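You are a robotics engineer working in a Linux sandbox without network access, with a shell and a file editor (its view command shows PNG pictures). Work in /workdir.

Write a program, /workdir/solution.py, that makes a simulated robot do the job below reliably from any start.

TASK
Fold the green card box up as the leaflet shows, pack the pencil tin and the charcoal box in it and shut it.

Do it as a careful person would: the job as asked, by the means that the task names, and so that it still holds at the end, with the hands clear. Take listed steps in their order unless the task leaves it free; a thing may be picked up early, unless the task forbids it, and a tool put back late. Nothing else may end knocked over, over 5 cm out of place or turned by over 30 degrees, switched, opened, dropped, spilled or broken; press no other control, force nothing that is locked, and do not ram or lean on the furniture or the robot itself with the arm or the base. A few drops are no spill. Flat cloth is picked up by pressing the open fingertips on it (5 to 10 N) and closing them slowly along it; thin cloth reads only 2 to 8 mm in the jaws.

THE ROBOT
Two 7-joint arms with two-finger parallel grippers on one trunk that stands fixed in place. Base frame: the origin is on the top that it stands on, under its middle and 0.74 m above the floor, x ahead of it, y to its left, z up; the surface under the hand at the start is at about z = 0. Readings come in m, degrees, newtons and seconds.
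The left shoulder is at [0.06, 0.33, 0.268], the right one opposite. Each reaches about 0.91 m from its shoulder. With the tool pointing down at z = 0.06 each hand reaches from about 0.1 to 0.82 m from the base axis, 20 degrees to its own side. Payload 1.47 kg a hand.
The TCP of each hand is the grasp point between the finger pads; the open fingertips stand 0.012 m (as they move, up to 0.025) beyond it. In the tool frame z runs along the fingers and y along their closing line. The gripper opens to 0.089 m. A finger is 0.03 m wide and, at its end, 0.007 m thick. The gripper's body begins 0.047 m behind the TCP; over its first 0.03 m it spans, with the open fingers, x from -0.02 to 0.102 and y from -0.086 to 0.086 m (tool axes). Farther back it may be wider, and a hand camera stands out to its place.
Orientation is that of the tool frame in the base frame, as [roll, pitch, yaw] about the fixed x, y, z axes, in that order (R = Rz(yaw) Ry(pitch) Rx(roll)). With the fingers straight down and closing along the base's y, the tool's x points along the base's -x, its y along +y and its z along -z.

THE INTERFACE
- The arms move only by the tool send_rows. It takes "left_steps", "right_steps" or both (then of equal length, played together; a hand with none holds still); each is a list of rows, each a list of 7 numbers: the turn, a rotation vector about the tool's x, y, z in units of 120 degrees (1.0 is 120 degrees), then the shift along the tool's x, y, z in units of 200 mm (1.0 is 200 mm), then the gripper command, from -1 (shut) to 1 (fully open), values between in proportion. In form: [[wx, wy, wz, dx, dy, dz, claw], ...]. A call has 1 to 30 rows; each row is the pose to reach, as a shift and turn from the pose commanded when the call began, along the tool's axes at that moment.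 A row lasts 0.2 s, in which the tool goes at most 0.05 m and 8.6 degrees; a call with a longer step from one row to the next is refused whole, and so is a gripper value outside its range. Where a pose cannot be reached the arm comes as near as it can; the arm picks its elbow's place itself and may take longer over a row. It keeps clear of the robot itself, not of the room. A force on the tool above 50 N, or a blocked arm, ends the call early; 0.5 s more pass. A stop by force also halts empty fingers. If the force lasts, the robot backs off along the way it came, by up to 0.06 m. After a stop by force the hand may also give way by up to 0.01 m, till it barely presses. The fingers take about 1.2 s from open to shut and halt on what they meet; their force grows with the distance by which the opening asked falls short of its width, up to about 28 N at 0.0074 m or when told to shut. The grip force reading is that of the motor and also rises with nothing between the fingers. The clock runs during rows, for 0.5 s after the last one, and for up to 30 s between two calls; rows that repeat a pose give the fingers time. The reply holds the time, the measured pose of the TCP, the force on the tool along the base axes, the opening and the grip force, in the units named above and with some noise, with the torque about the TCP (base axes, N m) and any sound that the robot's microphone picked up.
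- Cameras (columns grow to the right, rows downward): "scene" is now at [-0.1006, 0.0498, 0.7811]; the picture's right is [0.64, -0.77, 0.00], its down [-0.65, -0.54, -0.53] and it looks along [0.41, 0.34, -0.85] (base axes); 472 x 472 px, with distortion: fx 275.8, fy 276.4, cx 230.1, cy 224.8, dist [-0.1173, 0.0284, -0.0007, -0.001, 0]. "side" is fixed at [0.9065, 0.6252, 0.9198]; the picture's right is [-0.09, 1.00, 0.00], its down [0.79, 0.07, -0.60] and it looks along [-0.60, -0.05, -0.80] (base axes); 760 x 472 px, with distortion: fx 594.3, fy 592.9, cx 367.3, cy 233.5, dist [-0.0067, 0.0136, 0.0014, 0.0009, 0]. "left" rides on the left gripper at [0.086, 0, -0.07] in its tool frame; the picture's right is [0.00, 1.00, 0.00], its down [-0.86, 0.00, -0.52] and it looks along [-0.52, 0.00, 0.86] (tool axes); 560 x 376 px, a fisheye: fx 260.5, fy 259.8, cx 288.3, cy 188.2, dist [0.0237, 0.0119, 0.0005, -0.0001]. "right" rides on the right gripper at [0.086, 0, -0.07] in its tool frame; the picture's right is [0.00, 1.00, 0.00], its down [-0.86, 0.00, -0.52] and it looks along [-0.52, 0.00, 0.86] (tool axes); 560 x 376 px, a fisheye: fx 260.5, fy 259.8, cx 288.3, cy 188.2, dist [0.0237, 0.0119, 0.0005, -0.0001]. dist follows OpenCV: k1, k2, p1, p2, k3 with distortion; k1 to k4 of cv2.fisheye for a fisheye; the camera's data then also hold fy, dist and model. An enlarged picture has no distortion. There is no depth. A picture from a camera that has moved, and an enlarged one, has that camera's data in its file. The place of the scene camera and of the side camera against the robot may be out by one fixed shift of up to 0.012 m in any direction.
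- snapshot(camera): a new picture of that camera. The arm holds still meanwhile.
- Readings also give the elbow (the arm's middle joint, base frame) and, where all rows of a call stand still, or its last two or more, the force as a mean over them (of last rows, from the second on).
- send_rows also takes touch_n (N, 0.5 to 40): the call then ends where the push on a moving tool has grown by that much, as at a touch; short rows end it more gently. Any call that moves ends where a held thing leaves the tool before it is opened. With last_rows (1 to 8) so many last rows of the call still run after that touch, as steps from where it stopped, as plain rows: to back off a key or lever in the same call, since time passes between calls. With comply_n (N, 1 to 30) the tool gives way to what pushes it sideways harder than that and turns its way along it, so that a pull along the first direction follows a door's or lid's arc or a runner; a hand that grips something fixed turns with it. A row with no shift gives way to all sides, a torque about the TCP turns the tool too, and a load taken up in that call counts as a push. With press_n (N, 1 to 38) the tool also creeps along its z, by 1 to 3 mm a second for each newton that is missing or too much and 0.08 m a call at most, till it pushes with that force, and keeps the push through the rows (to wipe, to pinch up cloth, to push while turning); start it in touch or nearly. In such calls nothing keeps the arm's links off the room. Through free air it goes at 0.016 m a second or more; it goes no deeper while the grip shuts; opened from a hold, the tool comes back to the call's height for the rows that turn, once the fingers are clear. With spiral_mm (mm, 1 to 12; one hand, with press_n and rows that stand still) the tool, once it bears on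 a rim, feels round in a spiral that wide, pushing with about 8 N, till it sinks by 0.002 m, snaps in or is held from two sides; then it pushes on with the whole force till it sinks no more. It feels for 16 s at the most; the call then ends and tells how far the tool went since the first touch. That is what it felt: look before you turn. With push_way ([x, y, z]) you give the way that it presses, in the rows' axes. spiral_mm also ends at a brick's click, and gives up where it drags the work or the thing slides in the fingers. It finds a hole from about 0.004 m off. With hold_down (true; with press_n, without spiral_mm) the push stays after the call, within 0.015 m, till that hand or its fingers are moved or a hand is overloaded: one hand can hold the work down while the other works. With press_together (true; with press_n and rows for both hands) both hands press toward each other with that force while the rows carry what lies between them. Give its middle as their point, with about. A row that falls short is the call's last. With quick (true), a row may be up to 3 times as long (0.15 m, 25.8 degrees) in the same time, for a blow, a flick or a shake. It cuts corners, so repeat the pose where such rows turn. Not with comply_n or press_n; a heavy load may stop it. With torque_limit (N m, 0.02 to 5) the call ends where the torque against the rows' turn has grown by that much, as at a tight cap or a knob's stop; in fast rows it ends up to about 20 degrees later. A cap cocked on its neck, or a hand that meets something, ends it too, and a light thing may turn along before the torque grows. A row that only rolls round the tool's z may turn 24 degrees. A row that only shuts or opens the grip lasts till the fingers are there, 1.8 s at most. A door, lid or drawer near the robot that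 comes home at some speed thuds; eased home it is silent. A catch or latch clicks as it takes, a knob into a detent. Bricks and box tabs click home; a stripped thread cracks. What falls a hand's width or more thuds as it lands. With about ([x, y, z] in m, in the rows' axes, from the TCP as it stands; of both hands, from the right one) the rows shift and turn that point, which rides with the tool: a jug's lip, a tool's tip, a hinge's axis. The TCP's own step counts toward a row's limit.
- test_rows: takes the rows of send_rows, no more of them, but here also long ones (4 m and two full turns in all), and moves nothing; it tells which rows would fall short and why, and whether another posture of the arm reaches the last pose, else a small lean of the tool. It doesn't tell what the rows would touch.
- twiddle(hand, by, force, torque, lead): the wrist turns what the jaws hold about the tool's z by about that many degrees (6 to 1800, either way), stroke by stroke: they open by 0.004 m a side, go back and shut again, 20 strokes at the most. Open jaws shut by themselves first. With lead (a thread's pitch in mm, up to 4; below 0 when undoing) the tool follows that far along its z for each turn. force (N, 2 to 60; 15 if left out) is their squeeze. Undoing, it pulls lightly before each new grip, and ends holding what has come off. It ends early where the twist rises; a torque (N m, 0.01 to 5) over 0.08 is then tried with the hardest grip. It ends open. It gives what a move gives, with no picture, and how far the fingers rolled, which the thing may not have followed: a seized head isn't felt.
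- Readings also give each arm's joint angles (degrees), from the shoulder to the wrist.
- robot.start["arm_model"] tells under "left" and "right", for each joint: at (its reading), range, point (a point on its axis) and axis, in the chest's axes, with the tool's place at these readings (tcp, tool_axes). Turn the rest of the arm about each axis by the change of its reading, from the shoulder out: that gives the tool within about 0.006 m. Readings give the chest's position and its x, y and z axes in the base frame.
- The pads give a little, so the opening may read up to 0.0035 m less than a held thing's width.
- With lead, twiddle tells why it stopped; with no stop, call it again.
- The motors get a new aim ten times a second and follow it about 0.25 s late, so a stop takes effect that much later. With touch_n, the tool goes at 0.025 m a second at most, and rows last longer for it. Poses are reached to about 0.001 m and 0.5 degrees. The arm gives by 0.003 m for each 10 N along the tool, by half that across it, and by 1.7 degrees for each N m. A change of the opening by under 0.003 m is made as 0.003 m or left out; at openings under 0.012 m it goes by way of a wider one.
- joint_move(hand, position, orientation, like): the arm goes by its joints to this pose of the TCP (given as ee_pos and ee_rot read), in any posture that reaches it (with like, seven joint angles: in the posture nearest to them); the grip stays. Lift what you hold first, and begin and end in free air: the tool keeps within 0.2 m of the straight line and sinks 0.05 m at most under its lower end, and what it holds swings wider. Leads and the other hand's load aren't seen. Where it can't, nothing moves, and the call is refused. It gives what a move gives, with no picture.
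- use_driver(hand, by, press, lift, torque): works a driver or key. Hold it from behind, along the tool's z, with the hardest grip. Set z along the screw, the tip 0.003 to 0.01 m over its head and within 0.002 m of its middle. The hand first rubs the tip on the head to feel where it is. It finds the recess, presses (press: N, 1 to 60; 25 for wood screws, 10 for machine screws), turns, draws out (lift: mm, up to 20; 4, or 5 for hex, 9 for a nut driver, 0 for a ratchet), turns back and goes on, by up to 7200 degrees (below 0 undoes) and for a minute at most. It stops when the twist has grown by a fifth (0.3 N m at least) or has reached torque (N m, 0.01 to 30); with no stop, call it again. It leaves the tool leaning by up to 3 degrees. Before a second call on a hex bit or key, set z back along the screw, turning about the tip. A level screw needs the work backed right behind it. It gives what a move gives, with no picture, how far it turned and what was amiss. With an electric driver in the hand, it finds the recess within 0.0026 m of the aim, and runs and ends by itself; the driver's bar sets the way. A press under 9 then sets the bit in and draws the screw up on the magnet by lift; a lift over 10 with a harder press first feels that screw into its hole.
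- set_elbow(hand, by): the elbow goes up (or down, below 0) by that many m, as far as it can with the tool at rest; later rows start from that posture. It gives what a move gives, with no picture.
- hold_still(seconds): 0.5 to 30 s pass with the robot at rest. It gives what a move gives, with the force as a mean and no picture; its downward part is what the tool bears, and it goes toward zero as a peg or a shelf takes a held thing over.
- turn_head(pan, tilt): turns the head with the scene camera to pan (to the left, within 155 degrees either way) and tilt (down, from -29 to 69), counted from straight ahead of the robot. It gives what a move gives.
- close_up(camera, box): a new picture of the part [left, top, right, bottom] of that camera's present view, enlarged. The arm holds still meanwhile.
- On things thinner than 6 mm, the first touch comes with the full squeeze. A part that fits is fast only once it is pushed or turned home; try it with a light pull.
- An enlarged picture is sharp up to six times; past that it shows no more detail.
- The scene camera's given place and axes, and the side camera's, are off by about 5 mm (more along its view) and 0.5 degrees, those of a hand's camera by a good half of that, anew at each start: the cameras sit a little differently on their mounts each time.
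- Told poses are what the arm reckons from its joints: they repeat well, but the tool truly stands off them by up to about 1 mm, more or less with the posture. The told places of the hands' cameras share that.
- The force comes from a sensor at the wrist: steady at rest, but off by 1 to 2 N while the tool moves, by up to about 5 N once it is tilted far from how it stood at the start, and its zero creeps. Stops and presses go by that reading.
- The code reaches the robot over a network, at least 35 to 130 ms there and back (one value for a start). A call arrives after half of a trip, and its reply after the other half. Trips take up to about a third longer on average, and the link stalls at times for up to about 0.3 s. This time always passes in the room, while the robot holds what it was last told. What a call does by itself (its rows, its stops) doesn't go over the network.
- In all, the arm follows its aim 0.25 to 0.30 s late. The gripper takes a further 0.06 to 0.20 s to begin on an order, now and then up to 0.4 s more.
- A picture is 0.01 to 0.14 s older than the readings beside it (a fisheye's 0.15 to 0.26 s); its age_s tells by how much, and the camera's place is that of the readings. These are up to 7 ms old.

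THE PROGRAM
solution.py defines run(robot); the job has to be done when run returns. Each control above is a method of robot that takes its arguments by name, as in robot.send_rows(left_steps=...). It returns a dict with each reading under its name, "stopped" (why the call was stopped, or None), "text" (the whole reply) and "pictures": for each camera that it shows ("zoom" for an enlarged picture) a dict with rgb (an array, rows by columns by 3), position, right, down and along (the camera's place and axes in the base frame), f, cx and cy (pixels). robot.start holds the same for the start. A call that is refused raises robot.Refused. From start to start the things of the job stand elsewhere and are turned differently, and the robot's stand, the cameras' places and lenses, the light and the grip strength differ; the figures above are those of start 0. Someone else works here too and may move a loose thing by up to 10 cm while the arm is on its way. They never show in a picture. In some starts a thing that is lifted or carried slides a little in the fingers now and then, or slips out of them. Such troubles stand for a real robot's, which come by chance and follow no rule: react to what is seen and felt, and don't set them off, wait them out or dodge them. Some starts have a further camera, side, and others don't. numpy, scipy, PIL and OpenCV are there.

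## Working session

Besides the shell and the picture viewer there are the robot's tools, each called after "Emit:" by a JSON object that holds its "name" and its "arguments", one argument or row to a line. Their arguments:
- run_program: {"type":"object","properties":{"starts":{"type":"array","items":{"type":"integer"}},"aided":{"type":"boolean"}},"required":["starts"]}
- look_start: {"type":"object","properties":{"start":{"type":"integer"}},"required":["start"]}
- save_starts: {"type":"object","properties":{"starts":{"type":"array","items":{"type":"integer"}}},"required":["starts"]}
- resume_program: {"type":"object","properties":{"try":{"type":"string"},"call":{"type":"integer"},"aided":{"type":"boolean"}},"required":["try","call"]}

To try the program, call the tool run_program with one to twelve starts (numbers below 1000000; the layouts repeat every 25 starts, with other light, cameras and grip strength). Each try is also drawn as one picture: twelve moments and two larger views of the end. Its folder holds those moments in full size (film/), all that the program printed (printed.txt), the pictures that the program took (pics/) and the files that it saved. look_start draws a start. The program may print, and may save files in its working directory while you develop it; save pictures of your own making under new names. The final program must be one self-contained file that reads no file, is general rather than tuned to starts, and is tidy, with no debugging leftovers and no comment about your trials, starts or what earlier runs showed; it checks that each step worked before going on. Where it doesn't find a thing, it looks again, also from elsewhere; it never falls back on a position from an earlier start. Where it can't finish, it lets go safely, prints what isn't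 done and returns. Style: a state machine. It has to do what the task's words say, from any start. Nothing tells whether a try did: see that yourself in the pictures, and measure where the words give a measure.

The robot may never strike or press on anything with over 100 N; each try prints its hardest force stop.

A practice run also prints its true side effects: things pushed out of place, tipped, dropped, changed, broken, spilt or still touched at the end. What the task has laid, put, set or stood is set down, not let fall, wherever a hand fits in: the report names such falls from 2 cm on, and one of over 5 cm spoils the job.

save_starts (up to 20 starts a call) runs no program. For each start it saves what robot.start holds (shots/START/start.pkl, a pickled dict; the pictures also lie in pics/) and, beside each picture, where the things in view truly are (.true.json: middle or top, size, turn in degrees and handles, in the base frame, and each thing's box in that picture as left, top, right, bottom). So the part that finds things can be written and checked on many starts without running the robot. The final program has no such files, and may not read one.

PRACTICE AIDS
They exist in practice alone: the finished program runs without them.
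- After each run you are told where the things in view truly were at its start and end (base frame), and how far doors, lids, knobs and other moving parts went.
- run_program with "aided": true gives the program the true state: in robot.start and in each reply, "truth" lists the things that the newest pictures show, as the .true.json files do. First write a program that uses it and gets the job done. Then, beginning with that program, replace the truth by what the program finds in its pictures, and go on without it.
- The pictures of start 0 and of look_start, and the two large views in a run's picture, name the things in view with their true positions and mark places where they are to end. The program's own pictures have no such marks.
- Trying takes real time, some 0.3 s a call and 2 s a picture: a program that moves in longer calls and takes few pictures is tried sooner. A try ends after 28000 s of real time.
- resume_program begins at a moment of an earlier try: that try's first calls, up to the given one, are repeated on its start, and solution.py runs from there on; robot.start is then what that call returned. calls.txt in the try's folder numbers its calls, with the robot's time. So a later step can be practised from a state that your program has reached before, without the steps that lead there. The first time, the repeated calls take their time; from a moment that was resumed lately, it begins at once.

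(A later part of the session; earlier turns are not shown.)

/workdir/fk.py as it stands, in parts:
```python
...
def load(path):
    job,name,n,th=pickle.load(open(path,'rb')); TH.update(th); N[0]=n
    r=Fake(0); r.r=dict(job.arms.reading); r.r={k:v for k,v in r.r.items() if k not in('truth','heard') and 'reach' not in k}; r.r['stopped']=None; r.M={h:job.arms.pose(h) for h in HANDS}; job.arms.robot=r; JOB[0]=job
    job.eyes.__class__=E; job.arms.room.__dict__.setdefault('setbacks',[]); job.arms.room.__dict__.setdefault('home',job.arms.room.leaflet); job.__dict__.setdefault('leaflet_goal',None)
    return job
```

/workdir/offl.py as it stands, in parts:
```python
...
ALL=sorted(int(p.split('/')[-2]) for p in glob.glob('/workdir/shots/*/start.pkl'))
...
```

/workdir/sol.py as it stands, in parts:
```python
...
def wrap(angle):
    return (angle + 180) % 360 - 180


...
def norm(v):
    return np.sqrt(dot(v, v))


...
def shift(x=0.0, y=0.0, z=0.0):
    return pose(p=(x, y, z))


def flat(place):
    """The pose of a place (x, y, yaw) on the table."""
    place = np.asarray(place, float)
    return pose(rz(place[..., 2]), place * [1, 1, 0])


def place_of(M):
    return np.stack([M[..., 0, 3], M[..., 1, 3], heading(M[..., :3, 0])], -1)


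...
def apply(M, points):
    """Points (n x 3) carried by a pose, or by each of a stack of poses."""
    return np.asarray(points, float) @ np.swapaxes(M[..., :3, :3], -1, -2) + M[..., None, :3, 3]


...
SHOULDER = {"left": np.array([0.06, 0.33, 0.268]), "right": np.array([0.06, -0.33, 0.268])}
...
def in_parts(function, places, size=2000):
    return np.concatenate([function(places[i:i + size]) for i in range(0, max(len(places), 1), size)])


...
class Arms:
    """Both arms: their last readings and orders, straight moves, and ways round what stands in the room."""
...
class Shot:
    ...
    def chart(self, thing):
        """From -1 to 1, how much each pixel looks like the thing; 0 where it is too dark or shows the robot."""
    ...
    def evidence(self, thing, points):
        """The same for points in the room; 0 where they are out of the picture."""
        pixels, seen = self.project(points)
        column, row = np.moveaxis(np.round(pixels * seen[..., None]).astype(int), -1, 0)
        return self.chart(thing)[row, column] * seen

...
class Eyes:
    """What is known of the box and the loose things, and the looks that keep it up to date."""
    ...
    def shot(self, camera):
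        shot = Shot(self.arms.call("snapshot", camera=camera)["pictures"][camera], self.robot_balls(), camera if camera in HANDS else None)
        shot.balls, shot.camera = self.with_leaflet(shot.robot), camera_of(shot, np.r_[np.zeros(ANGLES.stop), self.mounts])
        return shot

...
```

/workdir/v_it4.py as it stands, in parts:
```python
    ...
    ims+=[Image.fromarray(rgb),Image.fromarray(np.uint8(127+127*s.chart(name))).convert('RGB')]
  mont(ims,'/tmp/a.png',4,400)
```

View /workdir/runs/091_start254/film.png

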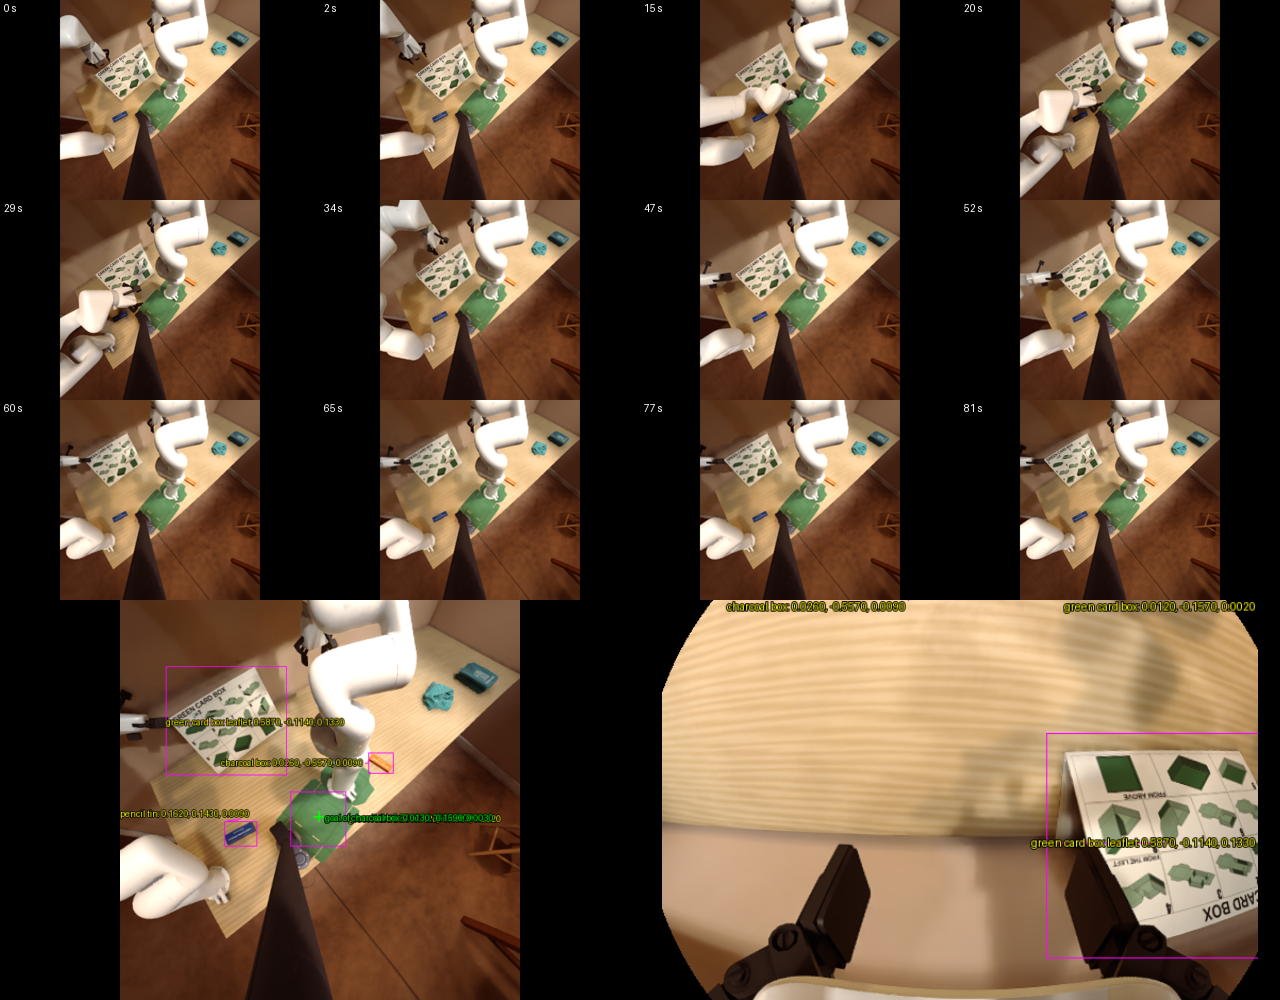

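```bash
cd /workdir && export OMP_NUM_THREADS=1 OPENBLAS_NUM_THREADS=1; cat > t_tab.py <<'E'
import sys,glob,pickle,io,contextlib
sys.path.insert(0,'/workdir')
import numpy as np
from sol import *
np.set_printoptions(precision=3,suppress=True,linewidth=200)
rows=[]
for d in sorted(glob.glob('runs/0[789]*_start*')):
    f=sorted(glob.glob(d+'/job_*.pkl'))
    if not f: continue
    try: job,*_=pickle.load(open(f[0],'rb'))
    except Exception as e: continue
    r=job.arms.room
    if r is None: continue
    T=np.linalg.inv(r.table); n=int(d.split('start')[1])
    rows.append((n%25,d[5:],place_of(T),np.linalg.inv(T)[1,3],place_of(r.leaflet),place_of(r.table@r.leaflet)))
for r in sorted(rows,key=lambda r:r[0]): print(r[0],r[1],'yaw %.0f back %.3f'%(r[2][2],r[3]),'leaf in table',r[5])
E
python t_tab.py; cat src/20_room.py | sed -n 1,200p
```

```text
0 070_start0 yaw -135 back 0.280 leaf in table [-0.596  0.467  2.19 ]
0 082_start125 yaw -136 back 0.300 leaf in table [-0.597  0.477  2.93 ]
0 085_start125 yaw -136 back 0.300 leaf in table [-0.597  0.477  2.93 ]
0 086_start125 yaw -136 back 0.300 leaf in table [-0.591  0.467  4.43 ]
0 091_start200 yaw -135 back 0.280 leaf in table [-0.591  0.466  2.3  ]
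1 072_start1 yaw -92 back 0.140 leaf in table [0.218 0.566 6.93 ]
1 077_start126 yaw -90 back 0.130 leaf in table [0.232 0.544 4.51 ]
1 088_start201 yaw -90 back 0.130 leaf in table [0.233 0.544 4.7  ]
2 070_start2 yaw -135 back 0.295 leaf in table [-0.507  0.597 16.26 ]
2 082_start127 yaw -134 back 0.300 leaf in table [-0.498  0.61  16.45 ]
3 077_start128 yaw -134 back 0.290 leaf in table [-0.492  0.501 -9.8  ]
4 072_start4 yaw -90 back 0.150 leaf in table [0.134 0.545 5.85 ]
4 090_start204 yaw -89 back 0.157 leaf in table [0.14  0.551 5.833]
4 090_start229 yaw -90 back 0.130 leaf in table [0.135 0.526 7.   ]
4 091_start254 yaw -175 back 0.413 leaf in table [-0.384  0.582 91.8  ]
4 091_start279 yaw -89 back 0.150 leaf in table [0.141 0.542 6.   ]
5 072_start5 yaw -92 back 0.210 leaf in table [-0.379  0.57   9.06 ]
5 082_start130 yaw -90 back 0.200 leaf in table [-0.361  0.562  9.4  ]
5 090_start205 yaw -90 back 0.190 leaf in table [-0.361  0.554 10.25 ]
5 091_start230 yaw -92 back 0.200 leaf in table [-0.377  0.549 11.25 ]
5 091_start255 yaw -90 back 0.190 leaf in table [-0.362  0.557  9.5  ]
6 082_start156 yaw -134 back 0.290 leaf in table [-0.399  0.529 -8.5  ]
6 091_start206 yaw -134 back 0.300 leaf in table [-0.399  0.54  -9.   ]
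7 070_start7 yaw -134 back 0.290 leaf in table [-0.548  0.546 -6.55 ]
8 072_start8 yaw -135 back 0.290 leaf in table [-0.388  0.558 11.95 ]
8 073_start108 yaw -136 back 0.290 leaf in table [-0.392  0.553 12.99 ]
8 091_start208 yaw -136 back 0.290 leaf in table [-0.4   0.55 12.55]
9 073_start109 yaw -135 back 0.295 leaf in table [-0.453  0.515  5.49 ]
9 088_start209 yaw -134 back 0.295 leaf in table [-0.443  0.521  4.7  ]
10 070_start10 yaw -134 back 0.290 leaf in table [-0.684  0.602 11.81 ]
10 072_start10 yaw -134 back 0.290 leaf in table [-0.685  0.603 11.79 ]
10 073_start110 yaw -136 back 0.300 leaf in table [-0.686  0.582 14.79 ]
10 088_start210 yaw -135 back 0.290 leaf in table [-0.685  0.587 13.5  ]
11 073_start111 yaw -136 back 0.290 leaf in table [-0.649  0.513 -2.25 ]
11 091_start211 yaw -136 back 0.300 leaf in table [-0.643  0.52  -2.25 ]
12 073_start112 yaw -138 back 0.290 leaf in table [-0.432  0.568 -5.21 ]
13 072_start13 yaw -135 back 0.295 leaf in table [-0.362  0.475 -4.05 ]
13 073_start113 yaw -134 back 0.280 leaf in table [-0.36   0.468 -5.79 ]
13 077_start138 yaw -135 back 0.300 leaf in table [-0.364  0.484 -4.7  ]
13 082_start163 yaw -136 back 0.300 leaf in table [-0.368  0.478 -3.57 ]
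13 088_start213 yaw -135 back 0.303 leaf in table [-0.358  0.489 -2.917]
14 073_start114 yaw -134 back 0.290 leaf in table [-0.415  0.463 -4.75 ]
14 088_start214 yaw -134 back 0.290 leaf in table [-0.403  0.457 -4.75 ]
15 073_start115 yaw -134 back 0.290 leaf in table [-0.367  0.573 -9.95 ]
15 091_start215 yaw -136 back 0.300 leaf in table [-0.376  0.568 -8.5  ]
16 073_start116 yaw -136 back 0.300 leaf in table [-0.488  0.5   -7.71 ]
16 088_start216 yaw -134 back 0.290 leaf in table [ -0.488   0.508 -10.3  ]
17 073_start117 yaw -136 back 0.280 leaf in table [-0.309  0.509 -8.01 ]
18 073_start118 yaw -134 back 0.300 leaf in table [ -0.492   0.59  -16.   ]
18 074_start118 yaw -134 back 0.300 leaf in table [ -0.492   0.59  -16.   ]
18 076_start118 yaw -134 back 0.300 leaf in table [ -0.492   0.59  -16.   ]
18 077_start143 yaw -134 back 0.290 leaf in table [ -0.483   0.586 -17.26 ]
18 082_start168 yaw -134 back 0.290 leaf in table [ -0.486   0.587 -17.3  ]
18 088_start218 yaw -134 back 0.293 leaf in table [ -0.485   0.588 -17.   ]
19 077_start119 yaw -136 back 0.290 leaf in table [ -0.554   0.553 -17.75 ]
19 091_start219 yaw -136 back 0.280 leaf in table [ -0.553   0.545 -18.3  ]
20 077_start120 yaw -134 back 0.310 leaf in table [ -0.657   0.599 -10.06 ]
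20 082_start145 yaw -134 back 0.290 leaf in table [ -0.655   0.581 -10.04 ]
20 088_start220 yaw -134 back 0.290 leaf in table [ -0.654   0.581 -10.3  ]
21 077_start121 yaw -134 back 0.290 leaf in table [-0.503  0.588  2.21 ]
21 082_start146 yaw -135 back 0.300 leaf in table [-0.506  0.589  3.3  ]
21 088_start221 yaw -134 back 0.280 leaf in table [-0.506  0.579  2.25 ]
22 077_start122 yaw -136 back 0.290 leaf in table [-0.692  0.515  3.25 ]
22 078_start122 yaw -136 back 0.290 leaf in table [-0.692  0.515  3.25 ]
22 079_start122 yaw -136 back 0.290 leaf in table [-0.692  0.515  3.25 ]
22 082_start147 yaw -134 back 0.280 leaf in table [-0.685  0.531  1.45 ]
22 088_start222 yaw -135 back 0.300 leaf in table [-0.688  0.538  2.75 ]
24 077_start124 yaw -136 back 0.280 leaf in table [-0.428  0.459 -6.24 ]
24 088_start224 yaw -134 back 0.290 leaf in table [-0.42   0.484 -8.3  ]


# ---------------------------------------------------------------------------------- arms and room

SHOULDER = {"left": np.array([0.06, 0.33, 0.268]), "right": np.array([0.06, -0.33, 0.268])}
HANDS = ("left", "right")
OTHER = {"left": "right", "right": "left"}
UP = np.array([0.0, 0.0, 1.0])
MAST = [((0, 0, 0.1), (-0.13, 0, 0.75), 0.03), ((-0.06, 0, 0.09), (0.05, 0, 0.11), 0.04), ((0, 0, 0), (0, 0, 0.05), 0.055)]
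COLUMN = {hand: (SHOULDER[hand] * [1, 1, 0], SHOULDER[hand], 0.068) for hand in HANDS}
PLUGS = [(foot + [0, 0, 0.025], foot + [-0.085, 0, 0.025], 0.025) for foot, _, _ in COLUMN.values()]
TRAVEL_Z, TABLE_DEPTH = 0.33, 0.75

# The right arm: each joint's offset (across, along) from the one before, and balls (link, x, y, z, radius)
# that cover its links. The left arm is its mirror image.
JOINT_OFFSETS = ((0, 0), (0, 0), (0, 0), (0.0525, 0.293), (-0.0775, 0.3425), (0, 0), (-0.076, 0.2467))
JOINT_LIMITS = np.array([[-160, -110, -100, 0, -80, -60, -160], [160, 112, 100, 190, 80, 150, 160]])
MIRROR = {"right": np.ones(7), "left": np.array([-1, 1, -1, 1, -1, 1, -1])}
LINK_BALLS = np.array([
    (0, 0, 0, 0, 70), (0, 0, 76, 0, 61), (1, 0, 64, 100, 68), (1, 0, 0, 100, 55), (1, 7, 15, 182, 65), (2, 34, 14, 288, 72),
    (3, 0, -45, 0, 52), (3, -5, -100, 5, 54), (3, -60, -90, 65, 50), (3, -75, -40, 90, 50), (3, -82, 6, 121, 56),
    (4, 10, 6, -158, 42), (4, 0, -25, -80, 38), (4, 6, -45, 9, 36), (4, 9, 23, 3, 34), (5, -48, 8, 8, 37),
    (5, -76, 0, -4, 41), (5, -76, 0, 49, 42)]) / [1, 1000, 1000, 1000, 1000]
UPPER_BALLS, LOWER_BALLS, ARM_BALLS = 4, 12, len(LINK_BALLS)


def hand_balls(width):
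    """Balls (x, y, z, radius) in the tool's frame that cover the hand."""
    balls = [(0.086, 0, -0.08, 0.025), (0.055, 0, -0.11, 0.016), (-0.04, 0, -0.1, 0.026)]
    for s in (1, -1):
        balls += [(0, s * 0.015, -0.135, 0.04), (0, s * 0.022, -0.08, 0.034), (0, s * (0.035 + 0.4 * width), -0.052, 0.018),
                  (0, s * (width / 2 + 0.002), -0.02, 0.015), (0, s * width / 2, 0.008, 0.015)]
    return np.array(balls)


def links(hand, joints):
    """For each link, its x, y and z axes and a point on its joint's axis (the TCP for the last)."""
    (x, y, z), point, frames = np.eye(3), SHOULDER[hand], np.zeros(joints.shape + (4, 3))
    angles = (joints + [0, 0, 0, 0, 0, 0, 180])[..., None]
    for k, (across, along) in enumerate(JOINT_OFFSETS):
        c, s, point = cos(angles[..., k, :]), sin(angles[..., k, :]), point + across * x + along * z
        x, y, z = (c * x - s * z, y, c * z + s * x) if k % 2 else (c * x + s * y, c * y - s * x, z)
        for row, vector in enumerate((x, y, z, point)):
            frames[..., k, row, :] = vector
    return frames


def elbow_up(hand, poses):
    """The joint angles with the whole arm in one upright plane; exact unless the fingers lean out of it."""
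    upper, fore, x, z = np.hypot(*JOINT_OFFSETS[3]), np.hypot(*JOINT_OFFSETS[4]), poses[..., :3, 0], poses[..., :3, 2]
    root = poses[..., :3, 3] - JOINT_OFFSETS[6][1] * z - SHOULDER[hand]
    outward = unit(root * [1, 1, 0])
    lean = np.degrees(np.arctan2(dot(z, outward), -z[..., 2]))
    far, high = dot(root, outward) + JOINT_OFFSETS[6][0] * cos(lean), root[..., 2] + JOINT_OFFSETS[6][0] * sin(lean)
    span = np.clip(np.hypot(far, high), 0.06, 0.648)
    pitch = np.degrees(np.arctan2(far, high) - np.arccos((span ** 2 + upper ** 2 - fore ** 2) / (2 * span * upper))) - 10.16
    bend = np.degrees(np.arccos((span ** 2 - upper ** 2 - fore ** 2) / (2 * fore * upper))) + 22.91
    offset = unit(np.cross(z, np.cross(UP, outward)))
    roll = np.degrees(np.arctan2(dot(np.cross(offset, x), z), dot(offset, x)))
    return np.stack([heading(outward), pitch, 0 * pitch, bend, 0 * pitch, 180 - lean - pitch - bend, roll], -1)


def solve(hand, poses, seed=None):
    """The joint angles for these poses that take the least turning from the seed."""
    seed = elbow_up(hand, poses) if seed is None else seed
    joints, goals = np.array(seed).reshape(-1, 7), np.swapaxes(poses, -1, -2).reshape(-1, 4, 4)[..., :3]
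    rows = np.nonzero(joints[:, 3] > 30)[0]
    for _ in range(7):
        frames = links(hand, joints[rows])
        error = np.hstack([goals[rows, 3] - frames[:, 6, 3], 0.125 * np.cross(frames[:, 6, :3], goals[rows, :3]).sum(1)])
        rows, frames, error = (part[norm(error) > 0.001] for part in (rows, frames, error))
        if not len(rows):
            break
        axes = frames[:, range(7), [2, 1, 2, 1, 2, 1, 2]]
        J = np.concatenate([np.cross(axes, frames[:, 6:, 3] - frames[:, :, 3]), 0.25 * axes], -1)
        step = np.degrees(J @ np.linalg.solve(np.swapaxes(J, 1, 2) @ J + 2e-4 * np.eye(6), error[..., None]))[..., 0]
        joints[rows] += step * np.minimum(1, 25 / norm(step))[:, None]
    return joints.reshape(seed.shape)


def solve_in_turn(hand, poses, seed=None):
    """The joint angles as the arm goes through a row of poses, or through each of a stack of such rows."""
    joints = []
    for M in np.moveaxis(poses, -3, 0):
        joints.append(seed := solve(hand, M, seed))
    return np.stack(joints, -2)


def posture(hand, poses, width, joints=None):
    """Centres and radii of the balls of the arm and its hand, and the room left to its limits (below 0: out of reach)."""
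    joints = solve(hand, poses) if joints is None else joints
    frames, tool = links(hand, joints), hand_balls(width)
    local = np.c_[LINK_BALLS[:, 1:4] * [1, MIRROR[hand][0], 1], np.ones(ARM_BALLS)]
    centres = (local[:, None] @ frames[..., LINK_BALLS[:, 0].astype(int), :, :])[..., 0, :]
    span, miss = norm(frames[..., 4, 3, :] - SHOULDER[hand]), norm(frames[..., 6, 3, :] - poses[..., :3, 3])
    slack = np.minimum.reduce([0.641 - span, span - 0.135, 0.1 - 20 * miss,
                               0.002 * np.minimum(joints - JOINT_LIMITS[0], JOINT_LIMITS[1] - joints).min(-1)])
    return np.concatenate([centres, apply(poses, tool[:, :3])], -2), np.r_[LINK_BALLS[:, 4], tool[:, 3]], slack


def some(balls, start, stop=None):
    return balls[0][..., start:stop, :], balls[1][start:stop]


def behind_mast(hand, points):
    """Whether that arm has to pass between the mast and its own column to get to these points."""
    return MIRROR[hand][0] * heading(points - SHOULDER[hand]) > 105


def to_capsule(points, a, b, radius):
    a, way = np.array(a, float), np.subtract(b, a)
    s = np.clip((points - a) @ way / (way @ way), 0, 1)
    return norm(points - a - s[..., None] * way) - radius


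def apart(balls, others):
    """The least distance between two sets of balls."""
    (a, ra), (b, rb) = balls[:2], others[:2]
    squares = dot(a, a)[..., :, None] + dot(b, b)[..., None, :] - 2 * a @ np.swapaxes(b, -1, -2)
    return (np.sqrt(abs(squares)) - ra[:, None] - rb).min((-1, -2))


class Room:
    """What is known to be table (a pose on its near edge with y across it, its extent and depth),
    where the leaflet stands and where it belongs."""

    def __init__(self, table, depth, leaflet):
        self.table, self.depth, self.leaflet, self.home = np.linalg.inv(table), depth, leaflet, leaflet
        self.ends = (np.inf, -np.inf)
        self.caution, self.setbacks = 0.0, []
        self.covers(np.vstack([apply(leaflet, LEAFLET_FOOT), *(SHOULDER[hand] + rectangle(0.12, 0.12) for hand in HANDS)]))

    def covers(self, points):
        """Takes note that the table reaches under these points."""
        x, y, _ = coordinates(self.table, points)
        self.ends, self.depth = (min(self.ends[0], x.min()), max(self.ends[1], x.max())), max(self.depth, y.max())

    def on_table(self, points):
        """How far inside the table's edges the points lie."""
        x, y, _ = coordinates(self.table, points)
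        return np.minimum(np.minimum(x - self.ends[0], self.ends[1] - x), np.minimum(y, self.depth - y))

    def to_leaflet(self, points):
        x, y, z = coordinates(np.linalg.inv(self.leaflet), points)
        profile = np.maximum(np.maximum(-0.87 * (y + 0.099) + 0.493 * z, 0.988 * (y - 0.0965) + 0.154 * z), z - 0.267)
        beside = abs(x) - 0.215
        return np.where((profile > 0) & (beside > 0), np.hypot(profile, beside), np.maximum(profile, beside))

    def with_leaflet_at(self, leaflet):
        other = copy.copy(self)
        other.leaflet = leaflet
        other.covers(apply(leaflet, LEAFLET_FOOT))
        return other

    def to_leaflets_way(self, points, goal):
        """How near the leaflet comes to the points as it is slid to the goal."""
        return np.min([self.with_leaflet_at(between(self.leaflet, goal, s)).to_leaflet(points) for s in np.linspace(0, 1, 4)], 0)

    def to_walls(self, points):
        """The distance to where a wall may stand behind or beside the table."""
        x, y, _ = coordinates(self.table, points)
        return np.minimum(np.minimum(x - self.ends[0], self.ends[1] - x) + 0.4, self.depth - y)

    def to_furniture(self, points):
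        return np.minimum(self.to_walls(points), self.to_leaflet(points))

    @staticmethod
    def to_robot(points, hands=HANDS):
        """The distance to the mast and to these arms' columns."""
        return np.minimum.reduce([to_capsule(points, *part) for part in MAST + PLUGS + [COLUMN[hand] for hand in hands]])

    def gaps(self, hand, poses, width, joints=None):
        """The arm's balls at these poses, and the room left to its limits and to the robot itself,
        then that of the hand and of the elbow to the leaflet, then theirs to the walls."""
        *balls, slack = posture(hand, poses, width, joints)
        (tool, radii), (elbow, thick) = some(balls, LOWER_BALLS), some(balls, UPPER_BALLS, LOWER_BALLS)
        robot = np.minimum.reduce([(self.to_robot(tool) - radii).min(-1), (self.to_robot(elbow, []) - thick).min(-1),
                                   apart((tool, radii), some(balls, 0, UPPER_BALLS)) + 0.005,
                                   apart(balls, (SHOULDER[OTHER[hand]][None], 0.09))])
        furniture = [(to(part) - r).min(-1) for to in (self.to_leaflet, self.to_walls) for part, r in ((tool, radii), (elbow, thick))]
        return *balls, np.stack([slack - self.caution, robot - self.caution, *furniture], -1)

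    def fit(self, hand, poses, width, joints=None):
        """The arm's balls at these poses, and the least room that it has. An elbow that has to swing far out counts as cramped."""
        joints = solve(hand, poses) if joints is None else joints
        centres, radii, gaps = self.gaps(hand, poses, width, joints)
        return centres, radii, np.minimum(gaps.min(-1), 0.001 * (45 - abs(joints[..., 2])) - self.caution)
```

View /workdir/runs/091_start254/pics/005_scene.png

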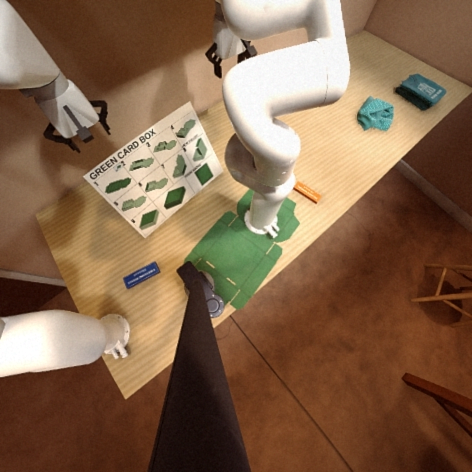

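```bash
cd /workdir && export OMP_NUM_THREADS=1 OPENBLAS_NUM_THREADS=1; cat src/50_shot.py; cat v_sur.py; ls shots | wc -l; cat offl.py | head -40
```

```text
# ---------------------------------------------------------------------------------- pictures

HAND_CAMERA = pose(np.array([[0, 1, 0], [-0.856, 0, -0.517], [-0.517, 0, 0.856]]).T, (0.086, 0, -0.07))

WOOD = np.array([1.19, 1, 0.72])
# How much a colour looks like each thing's: above 0 it does. red and blue are ratios to green.
LOOKS = {
    "card": lambda red, blue, green: np.minimum(0.88 + 9 / green - red, 0.85 - blue) / 0.09,
    "pencil tin": lambda red, blue, green: np.minimum(blue + 0.3 * red - 1.29, np.minimum(red - 0.5, 1.4 - red)) / 0.12,
    "charcoal box": lambda red, blue, green: np.minimum((red - 1.08 - 48 / (green + 16)) / 0.12, (0.72 - blue) / 0.08),
    "leaflet": lambda red, blue, green: np.minimum(np.minimum(blue - 0.5 * red - 0.24, red - 0.85) / 0.05, (green - 70) / 30),
    "table": lambda red, blue, green: (1.43 - red) / 0.14,
    "bare wood": lambda red, blue, green: np.minimum(1.5 - red, red - 1) / 0.08,
    "anything": lambda red, blue, green: green,
}


def fixed_balls():
    """Balls that cover the mast, the arms' columns and their base plates."""
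    parts = MAST + PLUGS + list(COLUMN.values())
    balls = np.array([(*centre, radius) for a, b, radius in parts for centre in np.linspace(a, b, int(norm(np.subtract(b, a)) / radius) + 2)])
    return balls[balls[:, 2] < 0.66, :3], balls[balls[:, 2] < 0.66, 3]


def joined(*sets):
    return np.vstack([balls[0] for balls in sets]), np.concatenate([balls[1] for balls in sets])


def hidden(eye, points, balls):
    """Whether a ball stands between the eye and each point. Balls at the eye itself don't count."""
    centres, radii = balls[0] - eye, balls[1]
    far = norm(centres) > np.maximum(radii + 0.005, 0.055)
    rays = points - eye
    along = np.clip(unit(rays) @ centres[far].T, 0, norm(rays)[..., None])
    return (dot(centres, centres)[far] - 2 * along * (unit(rays) @ centres[far].T) + along ** 2 < radii[far] ** 2).any(-1)


def balanced(rgb):
    """The picture without its colour cast, as told by the well-lit wood of the table."""
    ratios, gain = (rgb / rgb[..., 1:2])[(rgb[..., 1] > 110) & (rgb[..., 0] < 250)][::4], np.ones(3)
    for _ in range(3):
        wood = ratios[(abs(ratios * gain - WOOD) < (0.16, 1, 0.12)).all(-1) & (ratios @ (gain * [1, 0, -1]) > 0.3)]
        gain = WOOD / np.median(wood, 0) if len(wood) > 500 else gain
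    return rgb * np.float32(gain)


class Shot:
    """A picture, its camera's pose, and the balls that may hide things in it: the robot's, or those and the leaflet's."""

    def __init__(self, picture, robot, hand=None):
        self.picture, self.robot, self.balls, self.hand = picture, robot, robot, hand
        axes = Rotation.from_matrix(np.array([picture["right"], picture["down"], picture["along"]]).T).as_matrix()
        self.told = self.camera = pose(axes, picture["position"])
        self.colours = np.moveaxis(balanced(cv2.GaussianBlur(picture["rgb"].astype(np.float32), (0, 0), 0.7) + 6), -1, 0)
        self.charts = {}

    def sample(self, pixels):
        """Red, green and blue at the pixels."""
        return np.array([map_coordinates(plane, np.moveaxis(pixels, -1, 0)[::-1], order=1, mode="nearest") for plane in self.colours])

    def chart(self, thing):
        """From -1 to 1, how much each pixel looks like the thing; 0 where it is too dark or shows the robot."""
        if thing not in self.charts:
            red, green, blue = self.colours
            chart = np.clip(LOOKS[thing](red / green, blue / green, green), -1, 1) * np.clip(self.colours.max(0) / 15 - 1, 0, 1)
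            if thing in ITEMS and self.hand:
                chart = cv2.morphologyEx(chart, cv2.MORPH_CLOSE, np.ones((13, 13)))
            if thing == "charcoal box":    # glare may hide its colour
                chart[(chart < 0) & (self.picture["rgb"][..., 0] > 248)] *= 0.25
            (centres, radii), turns = self.robot if thing == "leaflet" else self.balls, np.arange(0, 360, 20)[:, None]
            for ray, radius in zip(centres - self.camera[:3, 3], radii):
                if norm(ray) > max(radius + 0.005, 0.055) and dot(unit(ray), self.camera[:3, 2]) > 0.3:
                    across = unit(np.cross(ray, UP + 0.01))
                    ring = ray + (cos(turns) * across + sin(turns) * np.cross(unit(ray), across)) * radius / np.sqrt(1 - radius ** 2 / dot(ray, ray))
                    cv2.fillConvexPoly(chart, cv2.convexHull(self.project(ring + self.camera[:3, 3])[0].astype(np.int32)), 0)
            self.charts[thing] = chart
        return self.charts[thing]

    def evidence(self, thing, points):
        """The same for points in the room; 0 where they are out of the picture."""
        pixels, seen = self.project(points)
        column, row = np.moveaxis(np.round(pixels * seen[..., None]).astype(int), -1, 0)
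        return self.chart(thing)[row, column] * seen

    def project(self, points, camera=None):
        """Columns and rows of the points, and whether they are in the picture."""
        picture, k = self.picture, self.picture.get("dist")
        x, y, z = coordinates(np.linalg.inv(self.camera if camera is None else camera), points)
        off_axis = np.arctan2(np.hypot(x, y), z)
        if picture.get("model") == "fisheye":
            scale = off_axis * np.polyval([*k[::-1], 1], off_axis ** 2) / (np.hypot(x, y) + 1e-12)
            u, v, inside = x * scale, y * scale, off_axis < 1.1
        else:
            u, v, inside = x / np.maximum(z, 0.01), y / np.maximum(z, 0.01), off_axis < 0.93
            if k is not None:
                r2 = np.minimum(u * u + v * v, 2)
                scale = np.polyval([k[4], k[1], k[0], 1], r2)
                u, v = (u * scale + 2 * k[2] * u * v + k[3] * (r2 + 2 * u * u), v * scale + k[2] * (r2 + 2 * v * v) + 2 * k[3] * u * v)
        pixels = np.stack([picture["f"] * u + picture["cx"], picture.get("fy", picture["f"]) * v + picture["cy"]], -1)
        return pixels, inside & ((pixels > 2) & (pixels < np.array(picture["rgb"].shape[1::-1]) - 3)).all(-1)


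def grid(place, reach, step):
    """Places round this one; reach and step are each a length and an angle."""
    counts = np.round(np.divide(reach, step)).astype(int)[[0, 0, 1]]
    return place + (np.argwhere(np.ones(2 * counts + 1)) - counts) * np.array(step)[[0, 0, 1]]


def likeness(shot, thing, shape, places):
    """Up to 1, how well a thing at each place suits the picture; shape is (points on it, points beside it)."""
    on, beside = (shot.evidence(thing, apply(flat(places), points)) for points in shape)
    return on.mean(-1) - np.maximum(beside, 0).sum(-1) / max(1, beside.shape[-1])


def locate(shots, thing, shape, places, step, count=1):
    """The places, refined from the best of these, at which a thing suits the pictures best; each with its score."""
    def scores(part):
        return sum(likeness(shot, thing, shape, part) for shot in shots)

    found, rough = [], in_parts(scores, places, 300)
    for _ in range(count):
        best = places[np.argmax(rough)]
        rough[(norm((places - best) * [1, 1, 0]) < 3 * step[0]) & (abs(wrap(places[:, 2] - best[2])) < 3 * step[1])] = -np.inf
        for scale in (0.5, 0.25, 0.12):
            around = grid(best, np.multiply(step, 2 * scale), np.multiply(step, scale))
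            fine = scores(around)
            best = around[fine >= fine.max() - 1e-6].mean(0)
        found.append((best, fine.max()))
    return sorted(found, key=lambda entry: -entry[1])

"""offline check of the survey's first part on the saved starts"""
from offl import *
import sol
class Stop(Exception): pass
for s in map(int,sys.argv[1:]) if sys.argv[1:] else ALL:
    st_=pickle.load(open(f'/workdir/shots/{s}/start.pkl','rb')); room,th=world(s); turns=[]
    class R:
        start=st_; Refused=Stop
        def snapshot(self,camera): return st_
        def turn_head(self,**k): turns.append(1); return st_
    a=Arms(R()); e=Eyes(a); sc=[]
    def stop(**k): raise Stop
    e.look_at_box=stop; loc=locate
    def spy(*x,**k):
        r=loc(*x,**k)
        if len(r) in(1,3) and r[0][1]>.3: sc.append(x[1][0]+f'{r[0][1]:.2f}')
        return r
    sol.locate=spy; t=time.time()
    try: e.survey()
    except Stop: pass
    except Failed as f: print(s,f,sc); continue
    def err(p,q,m=360): d=p-q; return f"({d[0]*1000:.0f},{d[1]*1000:.0f},{(d[2]+m/2)%m-m/2:.0f})"
    T=a.room.table@np.linalg.inv(room.table); y=[round(1000*(coordinates(a.room.table,SHOULDER[h])[1])) for h in HANDS]
    print(s,f'{time.time()-t:.0f}s',len(turns),'table',y,round(heading(np.linalg.inv(a.room.table)[:3,0])),'leaf',err(place_of(a.room.leaflet),pl(th['leaflet'])),'box',err(e.place,pl(th['green card box'])),*[err(e.items[n],pl(th[n]),180) if n in e.items else '-' for n in ITEMS],*sc)
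71
import sys,glob,time,pickle; sys.path.insert(0,'/workdir')
from sol import *
from geo import truth
np.set_printoptions(precision=3,suppress=True,linewidth=200)
ALL=sorted(int(p.split('/')[-2]) for p in glob.glob('/workdir/shots/*/start.pkl'))
def pl(t): return np.array([*t['centre'][:2],t['yaw']])
def nominal_table(s):
    if s%25 in(1,4,5): return flat((-0.12,0,-90))
    return flat((0.06,0.33,-135))@shift(0,-0.088)
def nominal_room(s,th,st):
    tb=nominal_table(s); L=flat(pl(th['leaflet']))
    P=[apply(L,rectangle(.42,.193)),apply(flat(pl(th['green card box'])),rectangle(.27,.37))]
    P+=[apply(flat(pl(th[n])),rectangle(*ITEMS[n][:2])) for n in ITEMS]+[SHOULDER[h]+rectangle(.12,.12) for h in HANDS]
    r=Room(tb,.75,L); r.covers(np.vstack(P)); return r
def world(s):
    th=truth(s); return nominal_room(s,th,None),th
def st(p): d=p[:2]-[0.06,0.33]; return f"(s{(d[0]+d[1])*70.7:.0f} t{(d[0]-d[1])*70.7:.0f} {p[2]:.0f})"
def th_of(s):
    th=truth(s)
    for o in ALL:
        if o%25==s%25: th={**truth(o),**th}
    return th
def world(s):
    th=th_of(s); return nominal_room(s,th,None),th
```

```bash
cd /workdir && export OMP_NUM_THREADS=1 OPENBLAS_NUM_THREADS=1; cat > v_edge.py <<'E'
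from offl import *
def scores_of(shots):
    def step(lines):
        strips = [[(x, side * y, 0) for x in np.arange(-0.9, 0.9, 0.04) for y in (0.008, 0.025)] for side in (1, -1)]
        table, floor = (sum(shot.evidence("table", apply(flat(lines), strip)) for shot in shots) for strip in strips)
        return (np.maximum(table, 0) * np.maximum(-floor, 0)).sum(-1)
    lines = np.array([place_of(flat((0, 0, yaw)) @ shift(y=-back)) for yaw in range(-180, 1, 2) for back in np.arange(0.05, 0.5, 0.01)])
    lines = lines[apply(np.linalg.inv(flat(lines)), list(SHOULDER.values()))[..., 1].min(-1) > 0.04]
    return lines,in_parts(step, lines, 300)
for s in map(int,sys.argv[1:]) if sys.argv[1:] else ALL:
    st_=pickle.load(open(f'/workdir/shots/{s}/start.pkl','rb'))
    class R:
        start=st_; Refused=KeyError
        def snapshot(self,camera): return st_
    a=Arms(R()); e=Eyes(a); sh=e.shot('scene'); L,S=scores_of([sh])
    y=-90 if s%25 in(1,4,5) else -135; good=abs(wrap(L[:,2]-y))<25
    i=np.argmax(S*good); k=np.argmax(S*~good)
    print(s,s%25,f'good {S[i]:.1f} yaw {L[i,2]:.0f} back {norm(L[i,:2]):.2f} | other {S[k]:.1f} yaw {L[k,2]:.0f} back {norm(L[k,:2]):.2f}', '<<<<' if S[k]>.6*S[i] else '')
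    if s==254:
        c=sh.chart('table'); cv2.imwrite('/tmp/a.png',np.hstack([sh.picture['rgb'][...,::-1],np.repeat((127+127*c)[...,None],3,2).astype(np.uint8)]))
E
python v_edge.py
```

```text
0 0 good 17.5 yaw -136 back 0.28 | other 4.0 yaw -110 back 0.19 
1 1 good 8.7 yaw -90 back 0.14 | other 8.5 yaw -176 back 0.41 <<<<
2 2 good 18.9 yaw -134 back 0.29 | other 4.0 yaw -160 back 0.33 
4 4 good 12.2 yaw -90 back 0.15 | other 8.6 yaw -174 back 0.42 <<<<
5 5 good 19.4 yaw -92 back 0.21 | other 4.0 yaw -116 back 0.45 
6 6 good 21.1 yaw -134 back 0.29 | other 4.0 yaw -160 back 0.33 
7 7 good 25.8 yaw -134 back 0.29 | other 4.0 yaw -160 back 0.33 
8 8 good 19.2 yaw -134 back 0.29 | other 9.1 yaw -104 back 0.16 
9 9 good 24.2 yaw -134 back 0.30 | other 4.0 yaw -160 back 0.34 
10 10 good 17.0 yaw -134 back 0.29 | other 3.7 yaw -110 back 0.31 
11 11 good 16.3 yaw -136 back 0.29 | other 3.8 yaw -110 back 0.25 
12 12 good 27.3 yaw -134 back 0.29 | other 4.0 yaw -110 back 0.29 
13 13 good 21.6 yaw -134 back 0.29 | other 4.0 yaw -160 back 0.34 
14 14 good 20.8 yaw -134 back 0.29 | other 3.8 yaw -160 back 0.33 
15 15 good 23.1 yaw -134 back 0.28 | other 4.4 yaw 0 back 0.47 
16 16 good 18.7 yaw -136 back 0.28 | other 3.5 yaw -110 back 0.19 
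17 17 good 25.8 yaw -136 back 0.30 | other 4.0 yaw -160 back 0.34 
18 18 good 24.3 yaw -134 back 0.28 | other 4.4 yaw -22 back 0.33 
19 19 good 24.0 yaw -136 back 0.29 | other 4.0 yaw -162 back 0.34 
20 20 good 19.6 yaw -134 back 0.29 | other 4.0 yaw -160 back 0.33 
21 21 good 26.0 yaw -134 back 0.29 | other 4.0 yaw -110 back 0.20 
22 22 good 22.3 yaw -134 back 0.29 | other 3.5 yaw -110 back 0.35 
24 24 good 29.0 yaw -134 back 0.29 | other 4.0 yaw -160 back 0.33 
28 3 good 28.7 yaw -134 back 0.30 | other 4.0 yaw -110 back 0.19 
149 24 good 18.5 yaw -136 back 0.29 | other 4.0 yaw -160 back 0.33 
201 1 good 26.9 yaw -90 back 0.13 | other 7.5 yaw -178 back 0.40 
204 4 good 9.9 yaw -90 back 0.14 | other 7.3 yaw -174 back 0.41 <<<<
205 5 good 21.9 yaw -90 back 0.19 | other 4.0 yaw -116 back 0.46 
226 1 good 28.2 yaw -90 back 0.13 | other 8.3 yaw -180 back 0.39 
229 4 good 17.6 yaw -90 back 0.13 | other 7.4 yaw -178 back 0.41 
230 5 good 29.6 yaw -92 back 0.20 | other 4.0 yaw -116 back 0.48 
254 4 good 5.9 yaw -80 back 0.28 | other 7.3 yaw -170 back 0.42 <<<<
255 5 good 30.2 yaw -90 back 0.19 | other 4.0 yaw -116 back 0.47 
280 5 good 18.0 yaw -92 back 0.21 | other 4.0 yaw -116 back 0.47 
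2000 0 good 23.6 yaw -136 back 0.30 | other 4.0 yaw -108 back 0.14 
2001 1 good 23.2 yaw -90 back 0.13 | other 9.8 yaw -180 back 0.41 
2002 2 good 19.4 yaw -134 back 0.29 | other 4.0 yaw -160 back 0.33 
2004 4 good 17.3 yaw -90 back 0.13 | other 8.1 yaw -170 back 0.41 
2005 5 good 27.8 yaw -92 back 0.20 | other 4.0 yaw -116 back 0.44 
2007 7 good 28.4 yaw -136 back 0.29 | other 3.9 yaw -106 back 0.41 
2008 8 good 16.9 yaw -134 back 0.29 | other 8.7 yaw -106 back 0.17 
2009 9 good 18.3 yaw -134 back 0.29 | other 3.9 yaw -160 back 0.33 
2010 10 good 13.8 yaw -136 back 0.29 | other 3.4 yaw -110 back 0.19 
2011 11 good 23.6 yaw -134 back 0.29 | other 4.0 yaw -110 back 0.23 
2012 12 good 21.3 yaw -136 back 0.29 | other 4.0 yaw -160 back 0.33 
2014 14 good 21.2 yaw -134 back 0.28 | other 4.0 yaw -110 back 0.27 
2015 15 good 23.9 yaw -136 back 0.30 | other 3.7 yaw -162 back 0.34 
2016 16 good 26.7 yaw -136 back 0.29 | other 4.0 yaw -160 back 0.33 
2017 17 good 17.5 yaw -138 back 0.29 | other 3.7 yaw -108 back 0.19 
2018 18 good 19.6 yaw -136 back 0.30 | other 4.0 yaw -110 back 0.21 
2019 19 good 23.8 yaw -134 back 0.28 | other 4.3 yaw -6 back 0.43 
2020 20 good 11.3 yaw -134 back 0.29 | other 4.0 yaw -110 back 0.27 
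2021 21 good 21.0 yaw -136 back 0.29 | other 3.9 yaw -110 back 0.35 
2022 22 good 10.5 yaw -136 back 0.29 | other 2.5 yaw -110 back 0.23 
2024 24 good 25.9 yaw -134 back 0.29 | other 4.0 yaw -160 back 0.33 
2025 0 good 21.8 yaw -134 back 0.29 | other 4.0 yaw -160 back 0.33 
2026 1 good 22.1 yaw -90 back 0.13 | other 8.9 yaw -180 back 0.41 
2027 2 good 23.5 yaw -134 back 0.29 | other 4.7 yaw 0 back 0.37 
2029 4 good 9.2 yaw -90 back 0.13 | other 7.8 yaw -170 back 0.40 <<<<
2030 5 good 28.3 yaw -90 back 0.20 | other 4.0 yaw -116 back 0.48 
2031 6 good 24.3 yaw -134 back 0.29 | other 4.0 yaw -110 back 0.26 
2032 7 good 24.0 yaw -136 back 0.29 | other 4.0 yaw -110 back 0.35 
2033 8 good 22.3 yaw -136 back 0.29 | other 10.0 yaw -108 back 0.18 
2034 9 good 21.6 yaw -136 back 0.30 | other 4.0 yaw -110 back 0.26 
2035 10 good 20.0 yaw -136 back 0.29 | other 7.1 yaw -2 back 0.38 
2036 11 good 17.6 yaw -134 back 0.29 | other 3.8 yaw -160 back 0.33 
2037 12 good 23.9 yaw -134 back 0.30 | other 4.0 yaw -170 back 0.40 
2038 13 good 24.3 yaw -134 back 0.29 | other 4.0 yaw -110 back 0.26 
2039 14 good 23.2 yaw -134 back 0.29 | other 4.0 yaw -110 back 0.16 
2041 16 good 17.5 yaw -134 back 0.29 | other 4.0 yaw -110 back 0.36 
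2042 17 good 23.2 yaw -136 back 0.29 | other 4.0 yaw -110 back 0.20 
```

View /tmp/a.png

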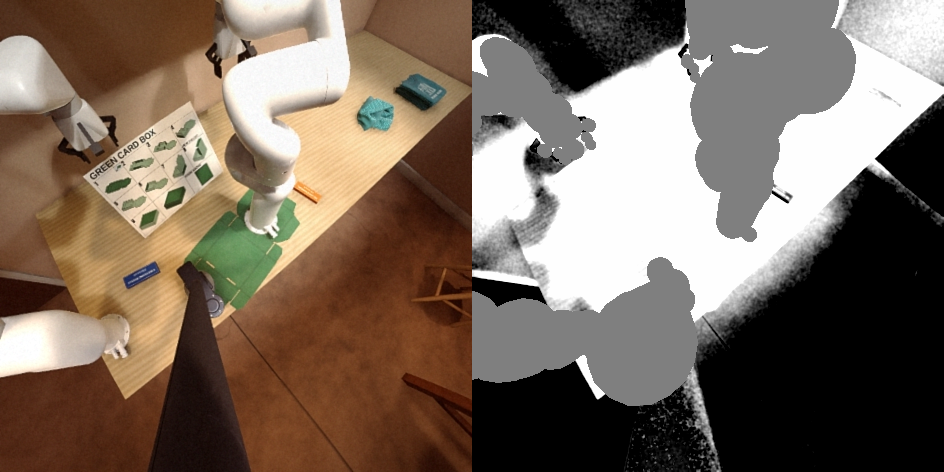

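```bash
cd /workdir && export OMP_NUM_THREADS=1 OPENBLAS_NUM_THREADS=1; grep -n '"table"' src/*.py; python - <<'E'
import re
s=open('v_edge.py').read()
s=s.replace('''        table, floor = (sum(shot.evidence("table", apply(flat(lines), strip)) for shot in shots) for strip in strips)
        return (np.maximum(table, 0) * np.maximum(-floor, 0)).sum(-1)''','''        table, floor = (np.array([shot.evidence("table", apply(flat(lines), strip)) for shot in shots]) for strip in strips)
        return ((table > 0) * (floor != 0) * np.clip(table - floor, 0, 1) ** 2).max(0).sum(-1)''')
s=s.replace("def scores_of",'LOOKS["table"]=lambda red, blue, green: (1.43 - red) / 0.24\ndef scores_of')
open('v_edge2.py','w').write(s)
E
python v_edge2.py | awk '{printf "%s%s", $0, (NR%2?"   ":"\n")}' | sed 's/ back//g; s/ yaw//g; s/good //g; s/other //g'
```

```text
src/50_shot.py:12:    "table": lambda red, blue, green: (1.43 - red) / 0.14,
src/55_eyes.py:28:        table, floor = (sum(shot.evidence("table", apply(flat(lines), strip)) for shot in shots) for strip in strips)
0 0 21.0 -136 0.28 | 4.0 -110 0.23    1 1 37.3 -90 0.13 | 13.4 -180 0.41 
2 2 20.0 -136 0.30 | 6.4 0 0.37    4 4 44.0 -90 0.15 | 10.1 -180 0.41 
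5 5 45.6 -90 0.18 | 4.4 -116 0.41    6 6 22.0 -134 0.29 | 4.1 -160 0.33 
7 7 27.0 -134 0.29 | 4.7 0 0.38    8 8 22.0 -134 0.29 | 10.0 -104 0.16 
9 9 29.9 -134 0.29 | 5.3 -176 0.37    10 10 22.0 -134 0.29 | 4.0 -160 0.33 
11 11 19.0 -136 0.28 | 6.0 -2 0.37    12 12 33.0 -134 0.29 | 4.2 -110 0.28 
13 13 23.0 -134 0.29 | 4.0 -160 0.33    14 14 24.8 -134 0.29 | 4.4 -110 0.19 
15 15 24.7 -136 0.28 | 6.1 -4 0.44    16 16 28.5 -136 0.28 | 4.0 -110 0.23 
17 17 26.0 -136 0.30 | 4.0 -110 0.27    18 18 29.0 -136 0.28 | 6.1 -16 0.37 
19 19 26.6 -134 0.29 | 4.3 -160 0.33    20 20 20.0 -134 0.29 | 4.1 -110 0.26 
21 21 29.0 -134 0.29 | 5.1 -6 0.39    22 22 28.0 -134 0.29 | 4.0 -160 0.33 
24 24 32.0 -134 0.29 | 5.1 0 0.37    28 3 29.0 -134 0.30 | 6.4 0 0.46 
149 24 19.9 -134 0.29 | 4.0 -110 0.21    201 1 44.8 -90 0.13 | 10.7 -178 0.40 
204 4 42.7 -90 0.14 | 12.2 -180 0.40    205 5 49.0 -90 0.19 | 4.9 -116 0.28 
226 1 46.2 -90 0.13 | 14.6 -180 0.40    229 4 41.8 -90 0.13 | 11.1 -180 0.41 
230 5 50.5 -90 0.18 | 5.0 -118 0.30    254 4 20.3 -88 0.15 | 10.5 -180 0.41 
255 5 47.4 -90 0.19 | 4.5 -118 0.35    280 5 49.1 -90 0.19 | 4.2 -116 0.43 
2000 0 24.0 -136 0.30 | 5.0 -110 0.16    2001 1 42.4 -90 0.13 | 12.6 -180 0.41 
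2002 2 23.0 -134 0.29 | 4.0 -110 0.22    2004 4 43.8 -90 0.13 | 12.3 -180 0.40 
2005 5 52.2 -90 0.18 | 4.7 -116 0.17    2007 7 30.1 -134 0.29 | 4.0 -110 0.25 
2008 8 21.6 -134 0.29 | 9.8 -110 0.19    2009 9 23.5 -134 0.29 | 4.0 -110 0.24 
2010 10 18.5 -136 0.29 | 4.1 -110 0.20    2011 11 26.8 -134 0.29 | 6.5 0 0.38 
2012 12 23.0 -136 0.29 | 4.1 -160 0.33    2014 14 23.0 -134 0.28 | 4.5 -18 0.36 
2015 15 32.8 -134 0.30 | 4.1 -110 0.43    2016 16 28.0 -134 0.29 | 4.2 -110 0.22 
2017 17 26.1 -134 0.29 | 4.0 -160 0.33    2018 18 29.5 -134 0.30 | 4.1 -110 0.21 
2019 19 25.0 -136 0.28 | 8.5 -6 0.43    2020 20 12.3 -134 0.29 | 4.2 0 0.42 
2021 21 25.0 -136 0.29 | 4.0 -106 0.19    2022 22 20.1 -136 0.28 | 4.0 -110 0.21 
2024 24 26.0 -134 0.29 | 5.3 -16 0.36    2025 0 24.0 -134 0.29 | 4.0 -160 0.33 
2026 1 41.9 -90 0.13 | 11.6 -178 0.41    2027 2 26.0 -134 0.29 | 6.6 0 0.37 
2029 4 39.7 -90 0.13 | 8.2 -170 0.40    2030 5 49.0 -90 0.20 | 4.4 -116 0.42 
2031 6 28.0 -134 0.29 | 4.0 -110 0.21    2032 7 29.0 -136 0.29 | 4.4 -16 0.36 
2033 8 25.0 -134 0.29 | 10.0 -108 0.19    2034 9 25.7 -136 0.30 | 4.1 -110 0.23 
2035 10 23.0 -136 0.28 | 10.4 -2 0.38    2036 11 24.0 -134 0.29 | 4.0 -160 0.33 
2037 12 26.0 -136 0.30 | 4.5 -160 0.34    2038 13 26.0 -134 0.29 | 5.4 -6 0.44 
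2039 14 25.0 -136 0.29 | 4.1 -110 0.26    2041 16 27.0 -134 0.28 | 4.0 -108 0.33 
2042 17 28.0 -134 0.29 | 4.0 -110 0.28    
```

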